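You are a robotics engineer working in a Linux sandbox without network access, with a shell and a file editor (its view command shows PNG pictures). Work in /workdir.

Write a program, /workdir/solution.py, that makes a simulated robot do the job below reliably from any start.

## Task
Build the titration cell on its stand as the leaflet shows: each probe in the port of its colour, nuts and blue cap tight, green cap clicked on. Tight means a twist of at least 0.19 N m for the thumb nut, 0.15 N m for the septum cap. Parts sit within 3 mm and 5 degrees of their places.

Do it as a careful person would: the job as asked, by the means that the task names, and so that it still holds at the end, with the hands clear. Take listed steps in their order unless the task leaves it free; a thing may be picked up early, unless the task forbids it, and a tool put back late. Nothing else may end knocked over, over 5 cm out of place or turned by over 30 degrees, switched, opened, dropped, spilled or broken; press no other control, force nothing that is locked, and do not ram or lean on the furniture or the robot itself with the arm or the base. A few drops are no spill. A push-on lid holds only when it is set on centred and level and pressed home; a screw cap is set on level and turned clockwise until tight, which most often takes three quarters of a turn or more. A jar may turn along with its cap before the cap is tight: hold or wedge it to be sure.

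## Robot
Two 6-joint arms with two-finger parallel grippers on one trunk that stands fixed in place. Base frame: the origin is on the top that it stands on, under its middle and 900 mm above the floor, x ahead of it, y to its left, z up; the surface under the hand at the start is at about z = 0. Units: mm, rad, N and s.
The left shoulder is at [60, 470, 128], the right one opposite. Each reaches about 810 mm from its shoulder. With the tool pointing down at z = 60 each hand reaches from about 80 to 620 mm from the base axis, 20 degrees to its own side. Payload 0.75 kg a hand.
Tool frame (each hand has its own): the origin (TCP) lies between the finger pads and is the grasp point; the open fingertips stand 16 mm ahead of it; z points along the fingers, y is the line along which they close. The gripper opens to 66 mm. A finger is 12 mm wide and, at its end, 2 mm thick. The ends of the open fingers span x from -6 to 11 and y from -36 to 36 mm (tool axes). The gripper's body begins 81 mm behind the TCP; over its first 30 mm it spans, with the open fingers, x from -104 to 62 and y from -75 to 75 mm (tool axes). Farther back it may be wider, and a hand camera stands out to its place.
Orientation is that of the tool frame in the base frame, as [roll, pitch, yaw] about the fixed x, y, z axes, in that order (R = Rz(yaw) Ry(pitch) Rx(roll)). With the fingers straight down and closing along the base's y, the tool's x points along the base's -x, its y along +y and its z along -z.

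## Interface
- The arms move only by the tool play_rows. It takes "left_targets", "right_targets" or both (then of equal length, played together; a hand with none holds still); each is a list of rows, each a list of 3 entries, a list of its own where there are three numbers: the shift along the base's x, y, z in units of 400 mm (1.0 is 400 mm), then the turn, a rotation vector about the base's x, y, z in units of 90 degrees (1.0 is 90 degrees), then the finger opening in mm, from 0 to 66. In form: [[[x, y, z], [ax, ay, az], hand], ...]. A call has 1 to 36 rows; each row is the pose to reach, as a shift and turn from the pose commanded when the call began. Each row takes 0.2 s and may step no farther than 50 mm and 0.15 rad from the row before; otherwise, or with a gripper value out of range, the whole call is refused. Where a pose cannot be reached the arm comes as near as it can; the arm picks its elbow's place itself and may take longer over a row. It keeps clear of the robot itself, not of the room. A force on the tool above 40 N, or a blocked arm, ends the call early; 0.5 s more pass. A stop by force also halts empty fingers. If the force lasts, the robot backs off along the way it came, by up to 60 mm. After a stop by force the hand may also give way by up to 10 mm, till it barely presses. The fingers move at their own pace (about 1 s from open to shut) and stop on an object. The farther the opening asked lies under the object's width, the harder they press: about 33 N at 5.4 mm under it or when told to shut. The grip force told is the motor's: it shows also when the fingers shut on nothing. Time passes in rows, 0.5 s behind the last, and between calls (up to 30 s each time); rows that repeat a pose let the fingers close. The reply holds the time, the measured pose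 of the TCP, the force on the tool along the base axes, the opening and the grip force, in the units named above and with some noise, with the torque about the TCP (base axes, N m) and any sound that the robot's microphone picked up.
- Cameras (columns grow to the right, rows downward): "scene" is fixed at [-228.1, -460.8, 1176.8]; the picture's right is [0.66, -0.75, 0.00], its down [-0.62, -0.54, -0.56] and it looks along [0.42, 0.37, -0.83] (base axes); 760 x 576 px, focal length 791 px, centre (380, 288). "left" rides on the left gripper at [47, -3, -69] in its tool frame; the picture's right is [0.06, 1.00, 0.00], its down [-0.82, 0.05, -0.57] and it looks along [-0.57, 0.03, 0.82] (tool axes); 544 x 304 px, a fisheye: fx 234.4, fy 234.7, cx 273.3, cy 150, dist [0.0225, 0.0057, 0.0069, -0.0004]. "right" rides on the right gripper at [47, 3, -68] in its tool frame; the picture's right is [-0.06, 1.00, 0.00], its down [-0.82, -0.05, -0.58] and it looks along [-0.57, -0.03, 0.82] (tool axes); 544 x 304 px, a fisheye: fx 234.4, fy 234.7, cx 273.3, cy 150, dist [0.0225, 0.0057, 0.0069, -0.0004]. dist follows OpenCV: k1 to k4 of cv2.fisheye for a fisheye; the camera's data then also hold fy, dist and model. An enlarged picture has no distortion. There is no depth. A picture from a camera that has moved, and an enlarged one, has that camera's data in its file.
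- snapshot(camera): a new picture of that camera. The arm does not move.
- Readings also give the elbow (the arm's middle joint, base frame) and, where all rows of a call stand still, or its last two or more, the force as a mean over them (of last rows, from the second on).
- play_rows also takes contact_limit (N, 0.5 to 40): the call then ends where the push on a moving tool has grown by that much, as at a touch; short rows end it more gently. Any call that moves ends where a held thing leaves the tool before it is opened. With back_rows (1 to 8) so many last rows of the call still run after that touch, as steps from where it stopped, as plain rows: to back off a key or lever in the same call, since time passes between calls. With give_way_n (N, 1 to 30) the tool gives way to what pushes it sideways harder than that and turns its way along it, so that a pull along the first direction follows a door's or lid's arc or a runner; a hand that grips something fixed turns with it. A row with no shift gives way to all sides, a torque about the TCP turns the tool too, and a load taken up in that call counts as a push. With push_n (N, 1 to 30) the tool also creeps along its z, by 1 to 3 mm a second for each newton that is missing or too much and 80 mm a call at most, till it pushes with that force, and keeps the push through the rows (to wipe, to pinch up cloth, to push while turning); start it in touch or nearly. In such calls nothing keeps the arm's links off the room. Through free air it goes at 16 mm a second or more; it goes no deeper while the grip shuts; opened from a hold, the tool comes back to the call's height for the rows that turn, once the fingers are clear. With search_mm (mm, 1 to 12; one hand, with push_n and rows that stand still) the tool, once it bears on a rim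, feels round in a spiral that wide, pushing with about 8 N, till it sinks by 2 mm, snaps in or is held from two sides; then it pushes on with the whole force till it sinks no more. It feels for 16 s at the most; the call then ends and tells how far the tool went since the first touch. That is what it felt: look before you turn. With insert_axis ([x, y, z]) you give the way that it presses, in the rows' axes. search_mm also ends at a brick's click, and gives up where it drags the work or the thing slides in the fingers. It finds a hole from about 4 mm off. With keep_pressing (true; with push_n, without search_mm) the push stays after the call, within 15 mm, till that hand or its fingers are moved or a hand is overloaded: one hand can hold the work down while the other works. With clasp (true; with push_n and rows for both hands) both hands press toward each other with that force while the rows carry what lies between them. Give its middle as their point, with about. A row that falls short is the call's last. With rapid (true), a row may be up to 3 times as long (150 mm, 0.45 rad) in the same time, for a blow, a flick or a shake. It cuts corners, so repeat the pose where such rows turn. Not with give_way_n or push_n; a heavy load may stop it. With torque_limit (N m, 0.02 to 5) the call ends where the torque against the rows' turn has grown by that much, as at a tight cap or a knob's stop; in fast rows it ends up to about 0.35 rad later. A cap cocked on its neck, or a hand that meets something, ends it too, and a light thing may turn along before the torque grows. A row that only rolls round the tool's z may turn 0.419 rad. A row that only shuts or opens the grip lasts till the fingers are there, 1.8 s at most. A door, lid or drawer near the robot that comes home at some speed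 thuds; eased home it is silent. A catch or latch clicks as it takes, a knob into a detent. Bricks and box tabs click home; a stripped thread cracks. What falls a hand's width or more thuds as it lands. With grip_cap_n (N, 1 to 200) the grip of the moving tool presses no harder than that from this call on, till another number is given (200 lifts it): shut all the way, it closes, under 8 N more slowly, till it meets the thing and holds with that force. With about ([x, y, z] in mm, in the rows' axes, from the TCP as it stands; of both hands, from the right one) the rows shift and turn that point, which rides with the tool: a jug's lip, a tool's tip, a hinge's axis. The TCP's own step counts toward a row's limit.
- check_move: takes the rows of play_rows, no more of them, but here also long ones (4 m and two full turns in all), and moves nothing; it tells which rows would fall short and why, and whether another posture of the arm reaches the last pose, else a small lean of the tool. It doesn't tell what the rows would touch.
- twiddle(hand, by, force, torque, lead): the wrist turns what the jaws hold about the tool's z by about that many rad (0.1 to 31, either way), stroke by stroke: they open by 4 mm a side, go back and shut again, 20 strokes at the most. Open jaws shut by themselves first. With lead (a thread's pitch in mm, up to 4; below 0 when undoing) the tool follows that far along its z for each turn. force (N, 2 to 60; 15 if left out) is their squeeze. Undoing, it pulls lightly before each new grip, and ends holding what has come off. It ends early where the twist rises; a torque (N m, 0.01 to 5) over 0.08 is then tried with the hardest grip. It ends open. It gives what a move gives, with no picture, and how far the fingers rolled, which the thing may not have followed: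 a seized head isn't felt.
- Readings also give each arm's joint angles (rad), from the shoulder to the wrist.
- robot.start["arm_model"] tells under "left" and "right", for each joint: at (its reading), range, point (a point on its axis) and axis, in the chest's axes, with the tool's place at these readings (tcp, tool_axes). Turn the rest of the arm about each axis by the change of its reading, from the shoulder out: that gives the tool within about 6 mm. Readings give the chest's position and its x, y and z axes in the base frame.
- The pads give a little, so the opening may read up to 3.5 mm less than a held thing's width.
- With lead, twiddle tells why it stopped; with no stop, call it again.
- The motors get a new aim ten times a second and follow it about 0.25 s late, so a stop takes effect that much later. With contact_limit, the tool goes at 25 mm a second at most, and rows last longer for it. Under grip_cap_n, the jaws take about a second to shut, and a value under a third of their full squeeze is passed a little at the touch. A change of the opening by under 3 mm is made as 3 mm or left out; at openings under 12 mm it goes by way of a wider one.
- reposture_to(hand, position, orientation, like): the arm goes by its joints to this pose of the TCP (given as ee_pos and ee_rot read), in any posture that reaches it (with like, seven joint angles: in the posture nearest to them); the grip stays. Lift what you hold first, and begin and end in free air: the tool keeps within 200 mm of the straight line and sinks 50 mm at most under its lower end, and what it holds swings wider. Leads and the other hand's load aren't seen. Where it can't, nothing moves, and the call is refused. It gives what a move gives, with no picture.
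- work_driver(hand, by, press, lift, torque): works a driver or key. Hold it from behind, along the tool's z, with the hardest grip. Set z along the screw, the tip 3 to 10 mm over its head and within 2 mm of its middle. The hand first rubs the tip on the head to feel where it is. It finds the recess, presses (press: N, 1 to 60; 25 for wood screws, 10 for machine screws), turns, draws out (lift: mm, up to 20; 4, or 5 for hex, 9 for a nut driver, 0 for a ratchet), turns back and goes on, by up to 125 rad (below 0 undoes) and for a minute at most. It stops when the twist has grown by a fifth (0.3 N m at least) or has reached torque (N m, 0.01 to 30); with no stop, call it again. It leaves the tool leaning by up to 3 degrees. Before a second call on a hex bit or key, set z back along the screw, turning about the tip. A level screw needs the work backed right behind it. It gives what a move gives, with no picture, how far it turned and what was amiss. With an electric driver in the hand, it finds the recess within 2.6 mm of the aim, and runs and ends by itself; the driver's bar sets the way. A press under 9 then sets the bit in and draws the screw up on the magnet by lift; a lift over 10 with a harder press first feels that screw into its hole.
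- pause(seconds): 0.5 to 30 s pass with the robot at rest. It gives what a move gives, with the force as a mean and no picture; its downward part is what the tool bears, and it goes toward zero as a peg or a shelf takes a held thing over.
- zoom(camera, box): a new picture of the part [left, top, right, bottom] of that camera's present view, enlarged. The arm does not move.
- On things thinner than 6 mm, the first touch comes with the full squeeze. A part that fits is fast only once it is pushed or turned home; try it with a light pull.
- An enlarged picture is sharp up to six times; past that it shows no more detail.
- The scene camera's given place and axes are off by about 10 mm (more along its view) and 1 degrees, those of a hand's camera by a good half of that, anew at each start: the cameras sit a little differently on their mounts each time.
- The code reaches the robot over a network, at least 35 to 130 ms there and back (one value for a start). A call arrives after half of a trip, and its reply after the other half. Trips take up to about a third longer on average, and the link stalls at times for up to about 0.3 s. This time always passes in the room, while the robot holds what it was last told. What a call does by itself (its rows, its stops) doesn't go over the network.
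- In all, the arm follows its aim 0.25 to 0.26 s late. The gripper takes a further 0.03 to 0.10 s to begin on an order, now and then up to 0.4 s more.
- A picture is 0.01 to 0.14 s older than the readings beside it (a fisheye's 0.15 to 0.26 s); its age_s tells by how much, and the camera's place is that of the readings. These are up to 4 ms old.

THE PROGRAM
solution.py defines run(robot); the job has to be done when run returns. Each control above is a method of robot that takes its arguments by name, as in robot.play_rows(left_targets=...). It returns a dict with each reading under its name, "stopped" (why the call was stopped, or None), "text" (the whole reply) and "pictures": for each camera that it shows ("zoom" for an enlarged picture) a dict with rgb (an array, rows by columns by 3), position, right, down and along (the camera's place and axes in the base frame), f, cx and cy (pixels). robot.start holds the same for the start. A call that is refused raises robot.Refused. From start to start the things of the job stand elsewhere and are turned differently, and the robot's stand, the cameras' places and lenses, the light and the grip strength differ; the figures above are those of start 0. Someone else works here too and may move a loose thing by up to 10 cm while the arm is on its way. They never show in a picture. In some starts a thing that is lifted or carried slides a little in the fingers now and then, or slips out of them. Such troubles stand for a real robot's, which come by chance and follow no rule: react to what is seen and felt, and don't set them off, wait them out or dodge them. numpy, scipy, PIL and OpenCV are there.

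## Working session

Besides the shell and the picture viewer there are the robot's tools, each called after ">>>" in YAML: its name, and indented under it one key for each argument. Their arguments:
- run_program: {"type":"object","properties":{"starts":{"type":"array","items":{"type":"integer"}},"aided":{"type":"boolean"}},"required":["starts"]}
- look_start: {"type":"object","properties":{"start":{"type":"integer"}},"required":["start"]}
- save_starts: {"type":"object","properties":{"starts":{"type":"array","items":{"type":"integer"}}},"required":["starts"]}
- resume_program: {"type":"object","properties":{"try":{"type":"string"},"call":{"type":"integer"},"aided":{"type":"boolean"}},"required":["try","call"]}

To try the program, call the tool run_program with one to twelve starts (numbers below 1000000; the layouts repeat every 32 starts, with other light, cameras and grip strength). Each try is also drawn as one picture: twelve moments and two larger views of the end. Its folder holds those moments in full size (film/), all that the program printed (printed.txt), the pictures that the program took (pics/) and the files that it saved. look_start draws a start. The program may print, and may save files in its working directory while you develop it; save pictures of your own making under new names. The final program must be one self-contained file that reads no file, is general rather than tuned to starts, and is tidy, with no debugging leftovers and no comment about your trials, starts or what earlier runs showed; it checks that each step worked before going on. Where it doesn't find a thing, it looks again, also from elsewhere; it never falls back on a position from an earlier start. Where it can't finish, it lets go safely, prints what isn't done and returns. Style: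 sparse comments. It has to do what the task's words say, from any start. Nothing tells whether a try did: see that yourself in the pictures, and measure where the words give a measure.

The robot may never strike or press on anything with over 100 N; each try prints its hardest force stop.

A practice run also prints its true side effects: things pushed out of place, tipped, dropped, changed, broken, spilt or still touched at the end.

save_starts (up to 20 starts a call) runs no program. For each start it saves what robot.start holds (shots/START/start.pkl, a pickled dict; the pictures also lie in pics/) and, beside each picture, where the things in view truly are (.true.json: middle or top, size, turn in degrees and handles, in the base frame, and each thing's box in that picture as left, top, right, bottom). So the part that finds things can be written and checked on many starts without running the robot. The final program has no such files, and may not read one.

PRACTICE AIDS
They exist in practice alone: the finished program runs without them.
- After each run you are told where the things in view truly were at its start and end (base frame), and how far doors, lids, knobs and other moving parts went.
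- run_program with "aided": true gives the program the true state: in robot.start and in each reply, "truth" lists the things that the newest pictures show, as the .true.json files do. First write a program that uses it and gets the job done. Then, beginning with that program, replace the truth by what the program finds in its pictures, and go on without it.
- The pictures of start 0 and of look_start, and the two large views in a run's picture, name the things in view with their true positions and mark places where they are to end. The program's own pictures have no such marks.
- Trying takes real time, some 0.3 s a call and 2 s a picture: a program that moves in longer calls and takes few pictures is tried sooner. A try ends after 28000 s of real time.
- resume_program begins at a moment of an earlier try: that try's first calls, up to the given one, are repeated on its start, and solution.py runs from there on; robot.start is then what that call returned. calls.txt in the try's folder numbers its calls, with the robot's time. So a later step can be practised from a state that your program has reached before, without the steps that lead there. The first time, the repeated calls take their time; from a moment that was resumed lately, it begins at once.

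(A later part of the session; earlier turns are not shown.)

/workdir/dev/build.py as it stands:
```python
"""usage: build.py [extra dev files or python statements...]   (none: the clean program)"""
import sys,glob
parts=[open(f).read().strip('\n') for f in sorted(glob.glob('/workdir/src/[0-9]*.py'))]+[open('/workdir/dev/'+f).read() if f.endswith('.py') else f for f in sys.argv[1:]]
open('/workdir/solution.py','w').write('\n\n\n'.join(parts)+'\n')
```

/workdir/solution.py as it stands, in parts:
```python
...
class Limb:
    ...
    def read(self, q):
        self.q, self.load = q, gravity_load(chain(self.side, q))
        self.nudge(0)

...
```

```bash
cd /workdir && cat src/45_plan.py
```

```text
# ---------------------------------------------------------------- planning

Stance = namedtuple("Stance", "cost index above")
Plan = namedtuple("Plan", "cost side hold slope grip")
Drag = namedtuple("Drag", "cost rod shift swept blocking")
Thread = namedtuple("Thread", "pitch turns torque")
TILTS = 0, 12, 24, 33, 40, 45
STEEP = TILTS + (52, 58, 64)


@dataclass(frozen=True)
class Hold:
    """How a part is pinched: its width there, the height of the fingertips and their offsets from its axis,
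    the hand's angles to choose from (degrees), and the share of the usual margins that is kept.
    A tilted hand reaches less deep over a high rim, as the wall curves into its way."""
    width: float
    tips: float
    wall: float = 0.0
    rim: float = 0.0
    back: float = 0.0
    pad: float = 2.0
    spare: float = 22.0
    release: float = 8.0
    lift: float = 70.0
    step: int = 15
    tilts: tuple = TILTS
    leans: tuple = (0,)
    skews: tuple = (0,)
    care: float = 1.0

    @property
    def opening(self):
        return self.width + self.spare

    def grips(self, tilt=0, lean=0, skew=0, wall=1):
        """Poses of the tool in the part's frame, all round the part."""
        tilt, lean = tilt * DEG, lean * DEG
        tips, ahead = max(self.tips, self.rim - 22 / np.tan(tilt + .2)), 7 * np.sin(tilt) * (self.rim > 0) - self.back
        height = tips + 8 * np.cos(tilt) + (9.5 - self.pad) * np.sin(tilt) + abs(lean) * self.width / 2
        slope = rot(EZ * skew * DEG) @ rot(EX * lean) @ rot(-EY * tilt) @ DOWN @ pose((-self.pad, 0, 8 - TIP))
        return [rot(EZ * yaw * DEG) @ pose((ahead, wall * self.wall, height)) @ slope
                for yaw in range(0, 360, self.step)]

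    def ways(self):
        """How far the hand slopes, with its grips, the most upright first."""
        ways = product(self.tilts, self.leans, self.skews, (1, -1) if self.wall else (1,))
        return sorted(((way[0] + 2 * abs(way[1]) + abs(way[2]) / 2, self.grips(*way)) for way in ways),
                      key=lambda way: way[0])

    def finer(self):
        return replace(self, tilts=tuple(range(self.tilts[0], self.tilts[-1] + 1, 4)), care=.4,
                       spare=self.spare if self.wall else min(self.spare, 12), step=self.step if self.back else 10)

    def cramped(self, shape):
        """For a part that only has to be got out of a corner."""
        return replace(self.finer(), tilts=(*range(0, 48, 6), 48, 51, 54, 57), lift=45,
                       skews=(0, -18, 18) if self.back else (0,),
                       leans=tuple(range(-24, 25, 8)) if shape.width < 45 else (0,))


HOLDS = {
    "centring ring": Hold(8.2, 7.5, wall=34.7, spare=16),
    "glass": Hold(3, 58, wall=45.7, rim=81.3, spare=18, lift=60),
    "cross": Hold(10, 3, back=16, pad=3.5, spare=14, step=90),
    "seal ring": Hold(11, 3, wall=44.5, spare=16),
    "head": Hold(21, PLATE + 2.5),
    "nut": Hold(26.4, 3.5, pad=0, spare=18),
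    "septum": Hold(19.4, 7),
    "blue cap": Hold(31.3, 4, pad=0, spare=18),
    "drain tube": Hold(14, 88, spare=12, lift=82, tilts=STEEP),
    "dosing tip": Hold(14, 88, spare=12, lift=82, tilts=STEEP),
    "electrode": Hold(16, 88, spare=12, lift=82, tilts=STEEP),
    "drying tube": Hold(24.2, 50, spare=12, lift=50, tilts=STEEP),
    "green cap": Hold(24.8, 3, spare=18),
}
# The fingers reach the bottom of the glass only nearly shut, and with the hand turned to pass between the rods.
INTO_GLASS = Hold(10, 4.5, back=-14, pad=3.5, spare=12, release=4, lift=120, step=90, tilts=(13,))
TURNING_LIFT = 36.0
ROD = Hold(6, 54, back=-8, spare=26, lift=60, tilts=STEEP)
BAR = Hold(39.4, 62, spare=18, lift=75, step=180, tilts=(0, 12, 24, 33))
LONGEST_PULL = 125.0
# The stand, pulled by a rod, turns like a trailer whose hitch has a length between these.
HITCHES = 110, 400


def with_margin(points, reach=0.0):
    """Adds to each point the room it needs, which grows with its distance from the fingertips."""
    return np.c_[points, .05 * np.minimum(norm(points, axis=1) + reach, 300)]


@cache
def hand_points(opening):
    fingers = finger_shapes(0).surface(6)
    fingers = fingers[fingers[:, 2] < TIP - 5]
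    return [with_margin(fingers + np.sign(fingers[:, 1:2]) * EY * opening / 2), with_margin(HAND.surface(11))]


def supposed(thing, moved):
    if moved.get(thing) is not None:
        return moved[thing]
    return supposed(thing.parent, moved) @ thing.local if isinstance(thing.parent, Thing) else thing.T


def backed(T, by, slant):
    """A tool pose drawn back: straight up, or along the fingers."""
    return T @ pose(-EZ * by) if slant else pose(EZ * by) @ T


class Room:
    """What an arm has to keep clear of, with some things moved or (None) taken away."""
    FOREARM_POINTS = with_margin(FOREARM.surface(22), 300)

    def __init__(self, world, side, moved={}, more=()):
        bodies = [*world.fixtures(), *more]
        bodies += [(t.shape, supposed(t, moved)) for t in world.things if t.known and moved.get(t, 0) is not None]
        self.side, self.limb = side, world.limbs[side]
        self.solids = [(solid, inv(T)) for shape, T in bodies for solid in shape.solids]
        corners = [carry(T, solid.corners) for shape, T in bodies for solid in shape.solids]
        self.low, self.high = np.array([c.min(0) for c in corners]), np.array([c.max(0) for c in corners])

    def gap(self, points, margins, most, floor=True):
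        margins = np.broadcast_to(margins, len(points))
        least = min((points[:, 2] - margins).min(), most) if floor else most
        low, high = self.low - most - margins.max(), self.high + most + margins.max()
        for i in np.flatnonzero(((low < points.max(0)) & (high > points.min(0))).all(1)):
            near = ((points > low[i]) & (points < high[i])).all(1)
            if near.any():
                solid, back = self.solids[i]
                least = min(least, (solid.distance(carry(back, points[near])) - margins[near]).min())
        return least

    def arm_gap(self, q, opening, load=None, most=18.0, care=1.0):
        frames = chain(self.side, q)
        clouds = [(frames[-1], points) for points in hand_points(round(opening))]
        clouds += [(frames[2], self.FOREARM_POINTS)] + ([] if load is None else [(frames[-1], load)])
        return min(self.gap(carry(T, points[:, :3]), points[:, 3] * care, most) for T, points in clouds)

    def stance(self, tools, opening, column, care=1.0, slant=False):
        """The cost, index and upper joint angles of the best tool pose to come down to, or None."""
        options, best = [], None
        for i, T in enumerate(tools):
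            ends = (solve_joints(self.side, backed(T, height, slant)) for height in (column, 0))
            ends = list(takewhile(lambda q: self.limb.allows(q, SPARE * max(care, 0)), ends))
            if len(ends) == 2 and abs(ends[0] - ends[1]).max() < 1:
                stretched = 200 * max(0, .78 - ends[0][2]) ** 2
                options.append((12 * abs(ends[1][3]) + ends[1][5] ** 2 / 2 + stretched, i, ends))
        for cost, i, (high, low) in sorted(options, key=lambda option: option[:2]):
            if best and cost >= best.cost:
                break
            gap = 7.0
            for share in np.linspace(0, 1, int(column / 30) + 2):
                if gap > 1:
                    q = follow(self.side, low + (high - low) * share, backed(tools[i], column * share, slant))
                    gap = self.arm_gap(q, opening, most=gap, care=care)
            cost += (7 - gap) ** 2 / 2
            if gap > 1 and not (best and cost >= best.cost):
                best = Stance(cost, i, high)
        return best

    def some_stance(self, tools, opening, column, slant=False):
        """A stance for a move that was planned before, if need be with less margin than then."""
        for care in (1, .4, -.3):
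            stance = self.stance(tools, opening, column, care, slant)
            if stance:
                return stance
        raise Trouble("there is no room for the hand")

    def route(self, start, goal, opening, load=None):
        """Waypoints from start to goal, by way of raised postures where the straight way is not free."""
        nodes = [start, *raised(self.side, start), *raised(self.side, goal), goal]
        half, last = len(nodes) // 2, len(nodes) - 1

        @cache
        def free(a, b, margin, care):
            ends = [self.arm_gap(q, opening, load, care=care) for q in (start, goal)]
            shares = np.linspace(0, 1, int(joint_travel(nodes[a], nodes[b]) / min(22, 6 + margin)) + 2)[1:]
            for share in sorted(shares, key=lambda share: share * 7.3 % 1):
                q = nodes[a] + (nodes[b] - nodes[a]) * share
                needed = min(margin, *(gap - 2 + joint_travel(q, end) * margin / 160
                                       for gap, end in zip(ends, (start, goal))))
                if not self.limb.allows(q, -.01) or self.arm_gap(q, opening, load, needed + 1, care) < needed:
                    return False
            return True

        ways = [list(dict.fromkeys((0, a, b, last))) for a in range(half) for b in range(half, last + 1)]
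        ways.sort(key=lambda way: sum(joint_travel(nodes[a], nodes[b]) + 40 for a, b in zip(way, way[1:])))
        for margins, way in product(((16, 1), (8, 1), (2, 1), (2, .3)), ways):
            if all(free(*leg, *margins) for leg in sorted(zip(way, way[1:]), key=lambda leg: leg[0] < half <= leg[1])):
                return [nodes[i] for i in way[1:]]
        raise Trouble("there is no free way for the arm")


def raised(side, q):
    """Postures with the wrist higher and, as needed or by choice, nearer, or with the hand swung up."""
    x, y, z = chain(side, q)[4, :3, 3] - shoulder(side)
    for rise, share, swung in ((50, 1, 0), (110, 1, 0), (180, 1, 0), (270, 1, 0), (60, .75, 0), (180, .7, 0),
                               (300, .6, 0), (60, 1, .2), (150, 1, .3)):
        height = min(z + rise, 500)
        radius = np.clip(np.hypot(x, y) * share, 220, np.sqrt(592 ** 2 - height ** 2))
        change = posture(side, radius, 0, height + 128 - LINKS[5, 2])[1:3] - q[1:3]
        up = q + np.r_[0, change, 0, 0, 0]
        if abs(q[3]) < .6:
            up[4] = np.clip(q[4] - change.sum() - swung, .3, 2)
        yield up
    for slant in (False, True):
        yield follow(side, q, backed(chain(side, q)[-1], 90, slant))


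class Seat:
    """Where a part of a kind is let go. It may first touch at mouth above that, comes down from column,
    is pressed with push, may stand high by slack while it is held, and has some play sideways."""

    def __init__(self, kind, parent, nominal, mouth=0.0, column=0.0, push=6.0, slack=4.0, play=.7,
                 thread=None, glass=None):
        self.kind, self.parent, self.nominal, self.column = kind, parent, nominal, max(column, mouth + 28)
        self.mouth, self.push, self.slack, self.play, self.thread = mouth, push, slack, play, thread
        self.inside = mouth - min(mouth, 7) / 2
        self.glass, self.hold = glass, INTO_GLASS if glass else HOLDS[kind]
        self.keyed = kind == "head" and parent is not GROUND

    @property
    def local(self):
        """In the glass, the seat lies halfway between its axis and the stand's."""
        return pose(self.glass.local[:3, 3] * (.5, .5, 0)) @ self.nominal if self.glass else self.nominal

    @property
    def T(self):
        return self.parent.T @ self.local

    def options(self, grip):
        """The poses on its parent that a part in this grip may be given."""
        if self.glass:
            return [self.local @ rot(EZ * (np.arctan2(-y, -x) - yaw_of(grip))) for x, y in RODS]
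        return [self.local @ rot(EZ * yaw * DEG) for yaw in range(0, 360, 360 if self.keyed else 15)]

    def offset(self, thing):
        """A part's tilt, its distance from the seat's axis and its height above the seat."""
        T = inv(self.T) @ thing.T
        return angle_between(T[:3, 2], EZ), norm(T[:2, 3]), T[2, 3]

    def guides(self, thing):
        tilt, aside, height = self.offset(thing)
        return self.mouth and tilt < 10 * DEG and aside < 4 and height < self.inside

    def has(self, thing):
        if not thing.fitted or self.thread:
            return thing.fitted and self.guides(thing)
        if self.kind == "green cap":
            return thing.snapped
        tilt, aside, height = self.offset(thing)
        return tilt < 4.5 * DEG and aside < (1.8 if self.glass else 2.5) and height + tilt * thing.shape.width / 4 < 2.8


def seats(world):
    """The parts' seats, in the leaflet's order."""
    stand, head = world["stand"], world["head"]

    def on(kind, parent, z, at=(0, 0), **more):
        return Seat(kind, parent, pose((*at, z)), **more)

    return [on("centring ring", stand, DECK + 1, mouth=6, column=130),
            on("glass", stand, DECK + 1, mouth=17, column=130, play=1.5),
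            on("cross", stand, DECK + 5, column=120, push=0, play=1.7, glass=world["glass"]),
            on("seal ring", stand, HEAD_HEIGHT - 13, mouth=8, column=55),
            on("head", stand, HEAD_HEIGHT - 1, mouth=29, push=8),
            *[on("nut", stand, ROD_TOP - 8, rod, mouth=8, slack=5, thread=Thread(1, 5.55, .3)) for rod in RODS],
            on("septum", head, 25.5, mouth=7, push=16),
            on("blue cap", head, 27, mouth=13, slack=8, thread=Thread(3, 1.4, .26)),
            *[on(kind, head, PLATE - depth, PORTS[kind], mouth=depth, push=8) for kind, depth in
              (("drain tube", 66), ("dosing tip", 66), ("electrode", 66), ("drying tube", 13))],
            on("green cap", world["drying tube"], 71, mouth=9, push=24)]


def room_for(world, side, thing, parent, moved={}):
    """The room without a part that is taken from parent or set on it. See INTO_GLASS for the cross."""
    gone = [thing] + [world["glass"], parent] * (thing.kind == "cross" and parent is not GROUND)
    return Room(world, side, {**moved, **dict.fromkeys(gone)})


def plan_picks(world, thing, start, hold, keyed=False, moved={}):
    """Yields ways to take a thing at start, the most upright first; if keyed, one for each turn about it."""
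    rooms = {side: Room(world, side, {**moved, thing: None}) for side in SIDES if reach(side, start[:3, 3]) < 830}
    for (slope, grips), side in product(hold.ways(), rooms):
        for choice in [[grip] for grip in grips] if keyed else [grips]:
            stance = rooms[side].stance([start @ grip for grip in choice], hold.opening, hold.lift, hold.care)
            if stance:
                yield Plan(slope + stance.cost, side, hold, slope, choice[stance.index])


def plan_place(world, thing, picks, seat, failed=(), moved={}):
    """The best of the picks with which the thing can be set on the seat, or None."""
    rooms, best = {side: room_for(world, side, thing, seat.parent, moved) for side in SIDES}, None
    for plan in picks:
        if best and plan.slope >= best.cost:
            break
        failures = sum((other.side, other.slope, other.hold) == (plan.side, plan.slope, plan.hold) for other in failed)
        stance = failures < 3 and rooms[plan.side].stance(
            [seat.parent.T @ local @ plan.grip for local in seat.options(plan.grip)],
            plan.hold.width + plan.hold.release, seat.column, plan.hold.care if seat.parent is not GROUND else 1)
        if stance and not (best and best.cost <= plan.cost + stance.cost + 14 * failures):
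            best = plan._replace(cost=plan.cost + stance.cost + 14 * failures)
    return best


def plan_transfer(world, thing, start, seat, hold, failed=(), moved={}):
    """The best plan by which one arm takes the thing from start to its seat, or None."""
    return plan_place(world, thing, plan_picks(world, thing, start, hold, seat.keyed, moved), seat, failed, moved)


def plan_turn(world, thing):
    """The arm that can spin its upright hand round a nut or a cap."""
    hold, plans = HOLDS[thing.kind], []
    grips = hold.grips()
    for care, (side, limb) in product((1, .3), world.limbs.items()):
        room = Room(world, side, {thing: None})
        stance = room.stance([thing.T @ grip for grip in grips], hold.opening, TURNING_LIFT, care)
        if stance:
            q = solve_joints(side, thing.T @ grips[stance.index])
            if all(room.arm_gap(np.r_[q[:5], roll], hold.opening, care=care) > 0 for roll in np.linspace(-2.7, 2.7, 12)):
                cost = stance.cost + joint_travel(limb.angles, q) / 100 - 100 * care
                plans.append(Plan(cost, side, replace(hold, lift=TURNING_LIFT), 0, grips[stance.index]))
    if not plans:
        raise Trouble(f"no arm has room to turn the {thing.kind}")
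    return min(plans, key=lambda plan: plan.cost)


def slot_seat(world, kind, slot):
    return Seat(kind, world["rack"], slot, RACK_TOP - slot[2, 3], HOLDS[kind].lift)


def plan_probe(world, seat, failed=(), moved={}):
    thing = world[seat.kind]
    for hold in (seat.hold, seat.hold.finer()):
        plan = plan_transfer(world, thing, thing.T, seat, hold, failed, moved)
        if plan:
            return plan._replace(cost=plan.cost + 100 * (hold.care < 1))


def plan_order(world, waiting):
    """The order of the seats in which the probes least hinder each other."""
    @cache
    def best(left):
        moved, orders = {world[seat.kind]: seat.T for seat in waiting if seat not in left}, []
        for seat in left:
            plan, rest = plan_probe(world, seat, (), moved), best(tuple(other for other in left if other is not seat))
            orders.append((norm([plan.cost if plan else 999, rest[0]], 6), [seat] + rest[1]))
        return min(orders, key=lambda order: order[0], default=(0, []))

    return best(tuple(waiting))[1]


def free_spots(world, thing, avoid):
    """Places on the table or the mat where the thing has room, with how much."""
    spots = np.array([(x, y, 9.0) for x in range(20, 680, 16) for y in range(-640, 641, 16)])
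    spots = spots[np.minimum(reach("left", spots), reach("right", spots)) < 600]
    bodies = world.fixtures() + [(t.shape, t.T) for t in world.things if t.known and t is not thing] + avoid
    gaps = np.min([solid.distance(carry(inv(T), spots + EZ * z)) for shape, T in bodies for solid in shape.solids
                   for z in (0, 55) if solid.high[2] > 5], axis=0) - thing.shape.width / 2
    for spot, gap in zip(spots[gaps > 15], gaps[gaps > 15]):
        height = world.ground_at(thing, spot)[0]
        if height != 2:
            yield np.array([*spot[:2], height]), gap


def plan_relay(world, thing, goal, onward=lambda T: True, avoid=[], failed=()):
    """A stop on the table, from which the thing can go onward to the goal, and the plan to get there; or None."""
    def strain(place, gap):
        there = min(max(reach(side, place), reach(side, thing.middle), 570) for side in sides)
        further = min(max(reach(side, place), 520) + max(reach(side, goal), 480) for side in SIDES)
        return there + 2 * further - 2 * min(gap, 70) + .05 * norm(place - thing.middle)

    for hold in (HOLDS[thing.kind], HOLDS[thing.kind].cramped(thing.shape)):
        picks = sorted(plan_picks(world, thing, thing.T, hold), key=lambda plan: plan.cost)
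        sides, tried = {plan.side for plan in picks}, []
        picks = sorted((plan for side in sides for plan in [p for p in picks if p.side == side][:8]),
                       key=lambda plan: plan.slope)
        for place, _ in sorted(free_spots(world, thing, avoid) if picks else [], key=lambda spot: strain(*spot)):
            if len(tried) < 70 and all(norm(place - other) > 30 for other in tried):
                tried.append(place)
                stop = Seat(thing.kind, GROUND, pose(place, EZ * yaw_of(thing.T)), column=hold.lift, push=0)
                plan = plan_place(world, thing, picks, stop, failed)
                if plan and onward(stop.T):
                    return stop, plan


def plan_move(world, thing, seat, failed=()):
    """The seat itself or a stop on the way to it, and the plan to take the thing there; or None."""
    if thing.kind in SLOTS:
        plan = plan_probe(world, seat, failed)
        return plan and (seat, plan)
    for hold in (seat.hold, seat.hold.finer()):
        plan = plan_transfer(world, thing, thing.T, seat, hold, failed)
        move = (seat, plan) if plan else plan_relay(
            world, thing, seat.T[:3, 3], lambda T: plan_transfer(world, thing, T, seat, hold), failed=failed)
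        if move:
            return move
    return plan_relay(world, thing, seat.T[:3, 3], failed=failed)


def upright_room(world, place):
    """By how many mm the better arm can reach past a place with its hand upright above the cell."""
    rooms = []
    for side, limb in world.limbs.items():
        x, y, _ = place - shoulder(side)
        radius, waist = np.hypot(x, y), (np.arctan2(y, x) - limb.errors[0]) * SIDES[side]
        rooms.append(min(524 - radius, radius - 230, (waist - LOWEST[0] - SPARE[0]) * radius))
    return max(rooms)


def site_room(world, T):
    return min(upright_room(world, place) for place in carry(T, np.c_[RODS + [(0, 0)], np.zeros(4)]))


def trail(T, rod, shift, hitch, share=1.0):
    """The stand's pose when one rod has been pulled by shift; the rest swings in behind it, as a trailer does."""
    ahead = swing(T[:3, :3] @ rod * (1, 1, 0), shift)[2]
    turn = ahead - 2 * np.arctan(np.tan(ahead / 2) * np.exp(-norm(shift) * share / hitch))
    return pose(carry(T, rod) + shift * share, EZ * turn) @ rot(log(T)[:3]) @ pose(-rod)


def pulled(side, foot, shift):
    """The frame of a rod's foot after a pull, turned along with the arm."""
    before = (foot[:3, 3] - shoulder(side)) * (1, 1, 0)
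    return pose(foot[:3, 3] + shift, swing(before, before + shift))


def plan_pull(world, rod, shift, moved={}):
    """How to pull a rod by shift, or else by a part of it: that part and the plan, in the frame of the rod's foot."""
    stand = world["stand"]
    foot, shift = pose(carry(stand.T, rod)), shift / np.ceil(norm(shift) / LONGEST_PULL)
    for care, part in product((1, .4), [shift * share for share in (1, .6, .35) if share == 1 or share * norm(shift) > 40]):
        ends, plans = [trail(stand.T, rod, part, hitch) for hitch in HITCHES], []
        for side in SIDES:
            rooms = [Room(world, side, {**moved, stand: T}) for T in (stand.T, *ends)]
            end, space = pulled(side, foot, part), (ROD.opening, ROD.lift, care, True)
            for tilt in ROD.tilts:
                grips = [grip for grip in ROD.grips(tilt) if world.limbs[side].allows(solve_joints(side, foot @ grip))
                         and all(room.stance([end @ grip], *space) for room in rooms[1:])]
                stance = rooms[0].stance([foot @ grip for grip in grips], *space)
                if stance:
                    plans.append(Plan(tilt + stance.cost, side, ROD, tilt, grips[stance.index]))
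                    break
        if plans:
            return part, min(plans, key=lambda plan: plan.cost)


def pick_cost(world, thing, moved={}):
    holds = HOLDS[thing.kind], HOLDS[thing.kind].cramped(thing.shape)
    return next((plan.cost + 40 * (hold.care < 1) for hold in holds
                 for plan in plan_picks(world, thing, thing.T, hold, moved=moved)), 999)


class Sweep:
    """Tells what the stand or the rack would run into on its way over the table."""

    def __init__(self, world, thing):
        self.foot = thing.shape.solids[0]
        self.parts = [t for t in world.things if t.known and t.parent is GROUND and t.kind in HOLDS]
        self.fixed = Room(world, "left", dict.fromkeys(self.parts + world.group(thing)))
        outline = self.foot.surface(14) * (1, 1, 0)
        self.outline = outline[(abs(outline) > self.foot.high - 10).any(1) & (abs(outline).max(1) > 70)] + EZ * 2
        self.start, self.at_first = thing.T[:3, 3], self.gap(thing.T)

    def gap(self, T):
        return self.fixed.gap(carry(T, self.outline), 0, 15, floor=False)

    def is_free(self, poses):
        return all(self.gap(T) >= min(12, self.at_first - 3 + norm(T[:3, 3] - self.start) / 15) for T in poses)

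    def blocking(self, poses):
        """The parts in the way; the first pose is the final one, round which they need room to be picked."""
        return [t for t in self.parts if min(self.foot.distance(carry(inv(T) @ t.T, t.shape.corners) * (1, 1, 0)).min()
                                             - 14 * (k < 2) for k, T in enumerate(poses)) < 8]


def lean(side, places, z):
    """About how far (degrees) a hand has to lean outward to get to places at the height z."""
    tilts, (x, y, _) = np.arange(0, 91, 3) * DEG, (places - shoulder(side)).T
    limits = 200 * np.sin(tilts) + np.sqrt(590 ** 2 - (z - 128 + 200 * np.cos(tilts)) ** 2)
    beyond = np.maximum(0, LOWEST[0] + SPARE[0] - np.arctan2(y, x) * SIDES[side]) * np.hypot(x, y)
    return np.interp(np.hypot(x, y), np.maximum.accumulate(limits), tilts / DEG) + beyond / 4


def rack_shifts(world, kinds):
    """Shifts of the rack, and a function of the stand's pose that tells how hard the probes are to bring
    from each of them."""
    rack, walls = world["rack"], Room(world, "left", dict.fromkeys(world.things))
    shifts = np.array([(x, y, 0.0) for x in range(-160, 161, 16) for y in range(-288, 289, 16)])
    outline = carry(rack.T, Sweep(world, rack).outline)
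    shifts = shifts[[not shift.any() or walls.gap(outline + shift, 0, 15, floor=False) > 12 for shift in shifts]]
    leans = np.array([[lean(side, world[kind].middle + shifts, 200) for kind in kinds] for side in SIDES])
    effort = 6 * shifts.any(1) + .02 * norm(shifts, axis=1)

    def costs(T):
        ports = carry(T, [(*PORTS[kind], 0) for kind in kinds])
        worst = np.maximum(leans, [lean(side, ports, 270)[:, None] for side in SIDES]).min(0).max(0)
        apart = norm(np.maximum(abs(carry(inv(rack.T), T[:3, 3] - shifts)[:, :2]) - (125, 110), 0), axis=1)
        return np.maximum(worst, 40) + effort + np.maximum(0, 120 - apart) * shifts.any(1) / 2

    return shifts, costs


def plan_drag(world):
    """Where to pull the stand so that an upright hand reaches its threads, and the probes get there; or None."""
    def strain(T):
        room = site_room(world, T)
        return 999 if room < 4 else probe_costs(T).min() + 1.5 * max(0, 24 - room)

    stand, probe_costs = world["stand"], rack_shifts(world, SLOTS)[1]
    sweep, options, best = Sweep(world, stand), [], None
    for at, x, y in product(RODS, range(-420, 201, 15), range(-300, 301, 15)):
        rod, shift = np.array([*at, 0]), np.array([x, y, 0.0])
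        if norm(shift) > 25 and angle_between(stand.T[:3, :3] @ rod, shift) < 80 * DEG:
            cost = max(strain(trail(stand.T, rod, shift, hitch)) for hitch in HITCHES) + .04 * norm(shift)
            options.append((cost, rod, shift))
    for cost, rod, shift in sorted(options, key=lambda option: option[0]):
        if cost > (best.cost if best else 300):
            break
        shares = np.linspace(1, 0, int(norm(shift) / 20) + 1, endpoint=False)
        swept = [trail(stand.T, rod, shift, hitch, share) for share in shares for hitch in HITCHES]
        if sweep.is_free(swept):
            blocking = sweep.blocking(swept)
            cost += 4 * len(blocking)
            if (not best or cost < best.cost) and plan_pull(world, rod, shift, dict.fromkeys(blocking)):
                best = Drag(cost, rod, shift, swept, blocking)
    if best:
        after = {stand: best.swept[0], **dict.fromkeys(best.blocking)}
        best.blocking.extend(t for t in sweep.parts if t not in after
                             and pick_cost(world, t, after) > max(pick_cost(world, t) + 8, 36))
    return best


def plan_bar(world, goal, moved={}):
    """How to hold the rack by its bar so as to slide it to goal, or None."""
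    rack = world["rack"]
    for care, tilt, side in product((1, .4), BAR.tilts, SIDES):
        here, there = Room(world, side, moved), Room(world, side, {**moved, rack: goal})
        for x in (0, -50, 50, -94, 94):
            grips = [pose((x, 80, 0)) @ grip for grip in BAR.grips(tilt)]
            grips = [grip for grip in grips if there.stance([goal @ grip], BAR.opening, BAR.lift, care)]
            stance = here.stance([rack.T @ grip for grip in grips], BAR.opening, BAR.lift, care)
            if stance:
                return Plan(tilt + stance.cost, side, BAR, tilt, grips[stance.index])


def plan_slide(world, kinds):
    """Where to slide the rack so that these probes are clearly easier to bring to the stand; or None."""
    rack = world["rack"]
    shifts, costs = rack_shifts(world, kinds)
    sweep, costs = Sweep(world, rack), costs(world["stand"].T)
    present = costs[~shifts.any(1)][0]
    for i in takewhile(lambda i: present > 50 and costs[i] < present, np.argsort(costs)):
        shares = np.linspace(1, 0, int(norm(shifts[i]) / 20) + 1, endpoint=False)
        swept = [pose(shifts[i] * share) @ rack.T for share in shares]
        if sweep.is_free(swept) and plan_bar(world, swept[0], dict.fromkeys(sweep.blocking(swept))):
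            return Drag(costs[i], None, shifts[i], swept, sweep.blocking(swept))
```

```bash
cd /workdir && cat src/40_arm.py src/90_run.py dev/log.py dev/sm.sh dev/lg.sh
```

```text
# ---------------------------------------------------------------- moving an arm

class Stopped(Trouble):
    """The robot ended a move early."""


def along(start, miss, share):
    return pose(start[:3, 3] + miss[3:] * share, miss[:3] * share) @ rot(log(start)[:3])


class Arm:
    """Moves a limb. Its joints are soft and stick, so each is led by its slack in the way it goes."""
    SLACK = np.array([2.2, 3, 7, 1.7, 3.2, 1.6]) / 1000
    SLACK_PER_LOAD = np.array([0, 1.35, 0, 0, 0, 0]) / 1000
    SAG = np.array([0, -2.8, -2, 0, -5, 0]) / 1000
    STIFFNESS = np.array([43, 300, 250, 10, 40, 10])

    def __init__(self, robot, limb):
        self.robot, self.limb, self.side = robot, limb, limb.side
        self.opening, self.held, self.held_width, self.exit = 66.0, None, 0.0, None
        self.take(robot.start)
        self.rebase()

    def take(self, reply):
        side = self.side
        turn = Rotation.from_euler("xyz", reply[side + "_ee_rot"]).as_rotvec()
        q = np.array(reply[side + "_joint angles"])[[0, 1, 3, 4, 5, 6]] * SIGNS[side]
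        self.limb.read(follow(side, q, pose(reply[side + "_ee_pos"], turn)))
        self.limb.age()
        self.limb.width, self.reply = reply[side + "_width"], reply

    def lead(self, q, way=0.0):
        load = gravity_load(chain(self.side, q))
        return q + self.SAG * load + way * (self.SLACK + self.SLACK_PER_LOAD * abs(load))

    def rebase(self):
        """Guesses the commanded pose, from which rows count; the next moves correct the guess."""
        self.aim, self.doubt = chain(self.side, self.lead(self.limb.q))[-1], 20.0

    def play(self, aims, **limits):
        """Commands joint angles, one set per row, or more rows where the steps are too long.
        Returns whether all rows were within reach."""
        poses = [self.aim]
        for T in (chain(self.side, q)[-1] for q in aims):
            start, miss = poses[-1], pose_miss(poses[-1], T)
            count = int(max(norm(miss[:3]) / .125, norm(miss[3:]) / 48)) + 1
            poses += [along(start, miss, (k + 1) / count) for k in range(count)]
        reached = True
        while len(poses) > 1:
            steps = (pose_miss(self.aim, T) for T in poses[1:37])
            steps = list(takewhile(lambda step: norm(step[:3]) < 1.8, steps))
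            poses = poses[len(steps):]
            reached &= self.send(steps, **limits)
            if self.reply["stopped"]:
                raise Stopped(self.reply["stopped"])
        return reached

    def send(self, steps, **limits):
        """Plays turns and shifts from the commanded pose. Returns whether they ran to their end."""
        rows = [[(step[3:] / 400).tolist(), (step[:3] / (np.pi / 2)).tolist(), float(self.opening)] for step in steps]
        self.take(self.robot.play_rows(**{self.side + "_targets": rows}, **limits))
        self.aim = along(self.aim, steps[-1], 1)
        ended = self.reply["stopped"] or "out of reach" in self.reply["text"] or "push_n" in limits
        if ended:
            self.rebase()
        if self.held and "snap" in self.reply.get("heard", ""):
            self.held.snapped = True
        if self.held and (self.limb.width < .5 * self.held_width or "left the tool" in self.reply["text"]):
            thing, self.held, thing.known = self.held, None, False
            thing.attach(GROUND)
            raise Trouble(f"the {thing.kind} has slipped out of the fingers")
        return not ended

    def move(self, path, force=np.zeros(3), touch=False, **limits):
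        """Goes through true joint angles, one set per row, and brings a force to bear over the first rows."""
        start = anchor = self.limb.q
        aims, zone = [], .0012
        for row, q in enumerate(map(self.limb.as_read, path), 1):
            anchor, frames = np.clip(anchor, q - zone, q + zone), chain(self.side, q)
            strain = force @ joint_twists(frames, frames[-1, :3, 3])[3:] / 1000 / self.STIFFNESS
            aims.append(self.lead(q, (q - anchor) / zone) + strain * min(1, row / (norm(force) // 4 + 1)))
        reached = self.play(aims + aims[-1:] * (3 if abs(q - start)[3] > .02 else 1), **limits)
        if reached and not (force.any() or touch):
            self.doubt += .06 + min(joint_travel(start, q) / 400, 1)
            gain = self.doubt / (self.doubt + 1)
            late = np.where(abs(q - anchor) > .9 * zone, q - self.limb.q, 0).clip(-.08, .08)
            miss = pose_miss(chain(self.side, q)[-1], chain(self.side, q - late)[-1])
            self.aim, self.doubt = along(self.aim, miss, gain), gain

    def go(self, *waypoints):
        """Moves by the joints, easing off at each waypoint."""
        path = [self.limb.angles]
        for q in waypoints:
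            shares = np.linspace(0, np.pi, int(joint_travel(path[-1], q) / 32) + 3)[1:]
            path += list(path[-1] + np.outer((1 - np.cos(shares)) / 2, q - path[-1]))
        self.move(path[1:])
        if joint_travel(self.limb.angles, path[-1]) > 70:
            raise Stopped("the arm fell short")

    def steer(self, part, *goals, any_yaw=True, step=10.0, **more):
        """Brings part, a pose in the tool frame, to each goal in a straight line."""
        part, path = self.limb.tool.local @ part, [self.limb.angles]
        for goal in goals:
            start = chain(self.side, path[-1])[-1] @ part
            miss = pose_miss(start, goal)
            if any_yaw:
                miss[:3] = swing(start[:3, 2], goal[:3, 2])
            count = int(max(norm(miss[3:]) / step, norm(miss[:3]) / .05)) + 2
            for share in np.sin(np.arange(1, count + 1) / count * np.pi / 2):
                path.append(follow(self.side, path[-1], along(start, miss, share), part, any_yaw))
        self.move(path[1:], **more)

    def shift(self, by, **more):
        self.steer(np.eye(4), pose(by) @ self.limb.tool.T, any_yaw=False, **more)

    def withdraw(self):
        """Leaves a narrow place in the direction, and as far as the point, noted on the way in."""
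        if self.exit:
            way, point = self.exit
            self.shift(way * max(way @ (point - self.limb.tool.T[:3, 3]), 0), step=14)
            self.exit = None

    def set_opening(self, opening):
        self.opening = opening
        self.send(np.zeros((1, 6)))

    def pinch(self, hold):
        """Shuts the fingers and tells whether they hold something of the right width; else they open again."""
        self.set_opening(0)
        if max(hold.width - 4.5, 1) < self.limb.width < hold.width + 4:
            return True
        self.set_opening(hold.opening)
        return False

    def relax(self):
        self.play([self.lead(self.limb.q)] * 2)

    def press(self, start, newtons):
        """Presses straight down from the joint angles start."""
        with suppress(Stopped):
            q = follow(self.side, start, pose(-EZ) @ chain(self.side, start)[-1])
            self.move([q] * int(newtons // 4 + 2), -EZ * newtons)

    def haul(self, goal, forces, lift):
        """Draws a load to a pose of the tool, harder while it lags. So that it hardly creeps out of the pads,
        the tool goes slowly and lifts a little."""
        start, path = self.limb.tool.T, [self.limb.angles]
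        miss = pose_miss(start, goal)
        for share in np.linspace(0, 1, int(norm(miss[3:]) / 4) + 2):
            path.append(follow(self.side, path[-1], along(start, miss, share), self.limb.tool.local))
        way = unit(miss[3:])
        for newtons in forces:
            self.move(path, way * newtons + EZ * lift)
            if pose_miss(self.limb.tool.T, goal)[3:] @ way < 8:
                return
            path = path[-1:] * 6

    def feel_for_hole(self, newtons):
        self.send(np.zeros((2, 6)), push_n=newtons, search_mm=5, insert_axis=[0, 0, -1])

    def roll(self, by, pace, sink=0.0, **limits):
        """Lowers the hand by sink and turns the wrist."""
        shares = np.linspace(0 if sink else 1 / (int(abs(by) / pace) + 1), 1, int(abs(by) / pace) + 1 + (sink > 0))
        return self.send([np.r_[self.aim[:3, 2] * by * share, 0, 0, -sink] for share in shares], **limits)

    def screw(self, hold, thread, angle, easy):
        """Turns what stands between the open fingers clockwise, stroke by stroke, by angle or till it is tight.
        Over the angle easy it is sure to run freely. Returns how far it went and whether it is tight."""
        went, tight = 0.0, False
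        while went < angle - .2 and not tight:
            self.roll(max(-2.7, min(self.limb.q[5], 2.6 - (angle - went))) - self.limb.q[5], .4)
            if not self.pinch(hold):
                raise Trouble("the fingers found nothing to turn")
            start, end = self.limb.q[5], min(2.6, self.limb.q[5] + angle - went)
            while self.limb.q[5] < end - .15 and not tight:
                free = min(easy - went + start, end) - self.limb.q[5]
                by, pace = (free, .38) if free > .8 else (min(end - self.limb.q[5], 2.7), .08)
                if not self.roll(by, pace, by * thread.pitch / (2 * np.pi), torque_limit=.15):
                    tight = self.tighten(thread.torque)
            went += self.limb.q[5] - start
            self.set_opening(hold.width + 9)
        return went, tight

    def tighten(self, torque):
        """Turns on in small steps while the twist is building up. Returns whether it has reached torque,
        or stays near it where the pads slide."""
        twists = []
        while self.limb.q[5] < 2.85 and len(twists) < 30:
            self.roll(.1 if twists[1:] and twists[-1] < torque - .07 else .05, .03)
            twists.append(self.reply[self.side + "_moment"][2])
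            if any(len(twists) >= count and np.mean(twists[-count:]) > share * torque
                   for count, share in ((1, 1.3), (3, 1), (8, .82))):
                return True
            if len(twists) > 2 and max(twists[-2:]) < .09:
                break
        return False
def run(robot):
    job = Job(robot)
    try:
        job.build()
    except (Trouble, robot.Refused) as trouble:
        print("Stopped:", trouble)
    left = job.finish()
    print("Not done: " + ", ".join(seat.kind for seat in left) if left else "The cell is built.")
# ---- development logging
import os, pickle, time, re, traceback
np.set_printoptions(suppress=True, precision=2, linewidth=200)
NAMES={'cell stirrer stand':'stand','centring ring':'centring ring','glass titration cell':'glass','stirring cross':'cross','seal ring':'seal ring','cell head':'head','rubber septum':'septum','drying tube':'drying tube','platinum electrode':'electrode','dosing tip':'dosing tip','drain tube':'drain tube','thumb nut':'nut','septum cap':'blue cap','vent cap':'green cap','probe holder':'rack'}
class D: n=0; truth=[]; f=None; job=None; stop_after=None; resume=None; pic=0; rgb=None; ms=[]; t0=time.time(); calls=[]; focus=None; brief=[]
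def note(*a):
    if D.f is None: D.f=open('log.txt','w')
    print('%3d'%D.n,*[('%.2f'%x if isinstance(x,float) else x) for x in a],file=D.f,flush=True)
def tru(th):
    c=[u for u in D.truth if NAMES.get(u['name'])==th.kind]
    if not c: return ''
    u=min(c,key=lambda u:norm(np.array(u['centre'])-th.middle))
    return 'true %s tilt%d z%s est-true %s'%(np.array(u['centre']),u['tilt'],u['foot_top_z'],(th.middle-u['centre']).round(1))
class Proxy:
    def __init__(s,r): s.r=r; s.start=r.start; s.Refused=r.Refused; D.truth=r.start.get('truth',[])
    def __getattr__(s,name):
        def f(**k):
            D.n+=1; rep=getattr(s.r,name)(**k)
            if rep.get('truth'):
                new=rep['truth']; names={u['name'] for u in new}; D.truth=new+[u for u in D.truth if u['name'] not in names]
            if name in('zoom','snapshot'):
                D.rgb=next(iter(rep['pictures'].values()))['rgb']; D.box=k.get('box')
            else:
                side=k.get('hand') or ('left' if 'left_targets' in k else 'right'); rows=k.get(side+'_targets',[])
                extra=[l for l in rep['text'].split('\n') if not re.match(r'(t|left_.*|right_.*|chest.*|stopped):|\w+ joints allow',l)]
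                note('   .',name[:4],side[0],len(rows),'t%.0f'%rep['t'],'p',np.array(rep[side+'_ee_pos']),'F',np.array(rep[side+'_ft_force']),'Mz',rep[side+'_moment'][2],'q%.2f'%rep[side+'_joint angles'][6],'w',rep[side+'_width'],rep[side+'_grasp_force'],rep['stopped'] or '',' | '.join(extra)[:400])
            D.calls.append((name,k,{a:b for a,b in rep.items() if a!='pictures'}))
            return rep
        return f
def wrap_(cls,name,before=None,after=None):
    old=getattr(cls,name)
    def new(self,*a,**k):
        if before: before(self,*a,**k)
        r=old(self,*a,**k)
        if after: after(self,r,*a,**k)
        return r
    setattr(cls,name,new)
def _tracked(W,ms):
    img=np.ascontiguousarray(D.rgb[...,::-1])
    for m in list(ms.values())+D.ms:
        if m.count<12 or not hasattr(m,'fits') or len(m.fits)!=len(m.points): continue
        for u,f in zip(m.picture.project(m.T,m.points,m.normals)[0],m.fits):
            if (abs(u)<5000).all(): cv2.circle(img,tuple(int(x) for x in np.round(u*16)),10,(0,255,0) if f>.5 else (255,0,255),-1,cv2.LINE_AA,4)
    os.makedirs('ov',exist_ok=True); cv2.putText(img,str(D.n),(3,14),0,.5,(0,0,255),2); cv2.imwrite('ov/%03d.jpg'%D.n,img)
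    note('   #',W.source[0],'f%d'%W.picture.f,*['fing%d/%d'%(m.score*100,m.surprise) for m in D.ms],*['%s%d/%d%s'%(t.kind[:4],m.score*100,m.surprise,'' if m.seen else '!(%d)'%(m.shown*100)) for t,m in ms.items() if m.count>=12]); D.ms=[]
    th=D.focus
    if th is not None and th.known:
        s=tru(th)
        if isinstance(th.parent,Frame) and not isinstance(th.parent,Thing) and D.grip is not None: s+=' inhand %s'%(log(D.grip@th.local)*[57,57,57,1,1,1]).round(1)
        note('     ',th.kind,s, '| stand',tru(W['stand'])[-18:])
wrap_(World,'track_all',after=_tracked)
wrap_(World,'see_fingers',after=lambda W,m:D.ms.append(m))
wrap_(World,'discover',after=lambda W,r,th,*a,**k: r and note('found',th.kind,th.middle,tru(th)))
def _pick(J,arm,th,plan): D.focus,D.grip=th,plan.grip; note('PICK',th.kind,arm.side,'slope %d%s'%(plan.slope,'*'*(plan.hold.care<1)),th.middle.round())
wrap_(Hands,'approach',before=_pick)
wrap_(Hands,'place',before=lambda J,arm,seat,hold:note('PLACE',arm.held.kind,seat.T[:3,3]))
wrap_(Hands,'turn',before=lambda J,th,thread,*a:note('TURN',th.kind,*a))
wrap_(Lookout,'find',before=lambda J,th:note('FIND',th.kind))
def _fit(J,seat):
    J.seat=seat
    note('STEP',seat.kind,'real %.0f cpu %.0f'%(time.time()-D.t0,time.process_time()))
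    _save(J)
    if D.stop_after is not None and len(J.todo)<=D.stop_after: raise Trouble('dev stop')
def _save(J):
    pickle.dump(D.calls,open('calls.pkl','wb'))
    keep=J.robot,J.lenses,J.world.picture; J.robot=J.world.picture=None; J.lenses={k:{a:v[a] for a in('f','cx','cy')} for k,v in J.lenses.items()}
    for a in J.arms.values(): a.robot=None
    for t in J.world.things: t.shape=None
    import sys,io
    class P(pickle.Pickler):
        def persistent_id(s,o):
            if o is GROUND: return 'GROUND'
            if isinstance(o,type) and globals().get(o.__name__) is o: return o.__name__
    with open('ck_%03d.pkl'%D.n,'wb') as f: P(f).dump(J)
    for t in J.world.things: t.shape=SHAPES[t.kind]
    J.robot,J.lenses,J.world.picture=keep
    for a in J.arms.values(): a.robot=J.robot
wrap_(Job,'fit',before=_fit)
for _n in('bring_stand','bring_rack','return_rack'): wrap_(Job,_n,before=lambda J,*a,**k:_save(J))
wrap_(Hands,'slide',before=lambda J,g:(setattr(D,'W',J.world),note('SLIDE',(g-J.world['rack'].T)[:2,3])))
wrap_(Arm,'haul',before=lambda a,g,*k:note('HAUL',pose_miss(a.limb.tool.T,g)[3:],tru(D.W['stand'])),after=lambda a,r,g,*k:note('HAULED',pose_miss(a.limb.tool.T,g)[3:],tru(D.W['stand'])))
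wrap_(Hands,'pull',before=lambda J,d:setattr(D,'W',J.world))
def _trouble(self,*a): Exception.__init__(self,*a); note('trouble',*a)
Trouble.__init__=_trouble
def _place(J,arm,seat,hold): D.seat=seat; D.arm=arm
wrap_(Hands,'place',before=_place)
def _off(tag):
    return lambda arm,*a,**k: arm.held and note(tag,D.seat.offset(arm.held)[2])
wrap_(Arm,'press',before=_off('entered'))
wrap_(Arm,'feel_for_hole',before=_off('FEEL'),after=lambda a,r,n:_off('entered')(a))
wrap_(Arm,'relax',before=_off('seated'))
def _look(J,r,*a,**k): D.sights=getattr(D,'sights',[])[-1:]+[r]
wrap_(Lookout,'look',after=_look)
wrap_(Hands,'inspect',after=lambda J,r,arm,th:note('ended',[(th in s.seen,th in s.missed) for s in D.sights],log(inv(J.seat.local)@th.local)*(57,57,57,1,1,1)))
wrap_(Arm,'screw',after=lambda a,r,*k:note('turned',r[0]/2/np.pi,r[1]))
_plan_drag=plan_drag
def plan_drag(W,*a):
    d=_plan_drag(W,*a); st=W['stand']
    if d: note('DRAG',d.rod[:2].round(),d.shift[:2],[t.kind for t in d.blocking],st.T[:2,3].round(),round(yaw_of(st.T)/DEG))
    return d
_oldfit=Job.fit
def _skipfit(J,seat):
    try: return _oldfit(J,seat)
    except Trouble as t:
        note('SKIPPED',seat.kind,t)
        if not getattr(D,'skip',0) or any(a.held for a in J.arms.values()) or 'dev stop' in str(t) or seat.thread: raise
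Job.fit=_skipfit
def load_job(path,robot):
    class U(pickle.Unpickler):
        def persistent_load(s,i): return globals()[i]
    J=U(open(path,'rb')).load(); J.robot=robot; J.world.source=None
    for a in J.arms.values(): a.robot=robot
    for t in J.world.things: t.shape=SHAPES[t.kind]
    J.seats=seats(J.world); J.todo=[next(n for n in J.seats if n.kind==s.kind and norm(n.nominal[:2,3]-vars(s).get('local',vars(s).get('nominal'))[:2,3])<1) for s in J.todo]
    return J
_run=run
def run(robot):
    robot=Proxy(robot)
    try:
        if D.resume:
            D.n=int(D.resume.split('_')[-1][:-4]); J=load_job(D.resume,robot)
            try:
                J.work()
            except Trouble as t: print('Stopped:',t)
            print('left',[s.kind for s in J.finish()])
        else: _run(robot)
    except Exception: note(traceback.format_exc()); print(traceback.format_exc()[-600:])
    print('calls',D.n,'cpu %.0f real %.0f'%(time.process_time(),time.time()-D.t0),*D.brief)
    pickle.dump(D.calls,open('calls.pkl','wb'))
#!/bin/bash
# usage: sm.sh RUN...   short summary
for r in "$@"; do echo "== $r: $(tr '\n' ' ' < /workdir/runs/$r/printed.txt | cut -c1-300)"; grep -E 'DRAG|trouble|SKIP|FIND|FEEL|entered|seated|ended|turned|heard|PICK|Error' /workdir/runs/$r/log.txt | python3 -c "
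import sys,re
out=[];last=''
for l in sys.stdin:
    l=re.sub(r'\s+',' ',l).strip(); n,l=l.split(' ',1)
    if l==last: continue
    last=l
    if l.startswith('PICK'): m=re.match(r'PICK (.*) (l|r)\w+ slope (\S+)',l); out.append('\n %s %s %s%s'%(n,m[1],m[2],m[3]))
    elif l.startswith('entered'): out.append('e%.0f'%float(l.split()[1]))
    elif l.startswith('seated'): out.append('s%.1f'%float(l.split()[1]))
    elif l.startswith('ended'):
        f=re.findall(r'\((\w)\w+, (\w)\w+\)',l); v=[float(x) for x in l[l.rindex('[')+1:-1].split()]
        out.append('<%s t%.1f a%.1f z%.1f>'%(''.join('+' if a=='T' else '-' if b=='T' else '.' for a,b in f),(v[0]**2+v[1]**2)**.5,(v[3]**2+v[4]**2)**.5,v[5]))
    elif 'heard' in l: out.append('HEARD:'+l.split('heard: ')[1][:12])
    elif l.startswith('turned'): out.append('T'+l[7:13])
    else: out.append('[%s %s]'%(n,l[:90]))
print(' '.join(out).replace(' \n',';').replace('\n',';'))
"; done
#!/bin/bash
# usage: lg.sh RUN FROM TO [width]
awk -v a=$2 -v b=$3 '$1+0>=a && $1+0<=b && $1 ~ /^[0-9]+$/' /workdir/runs/$1/log.txt | sed -e 's/left joints allow.*//; s/right joints allow.*//; s/  */ /g; s/\[ /[/g; s/ \]/]/g' | cut -c1-${4:-210}
```

```bash
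cd /workdir && python dev/build.py log.py && python -c "import ast;ast.parse(open('solution.py').read())" && cp -r src tmp/src_032
```

```text
(no output)
```

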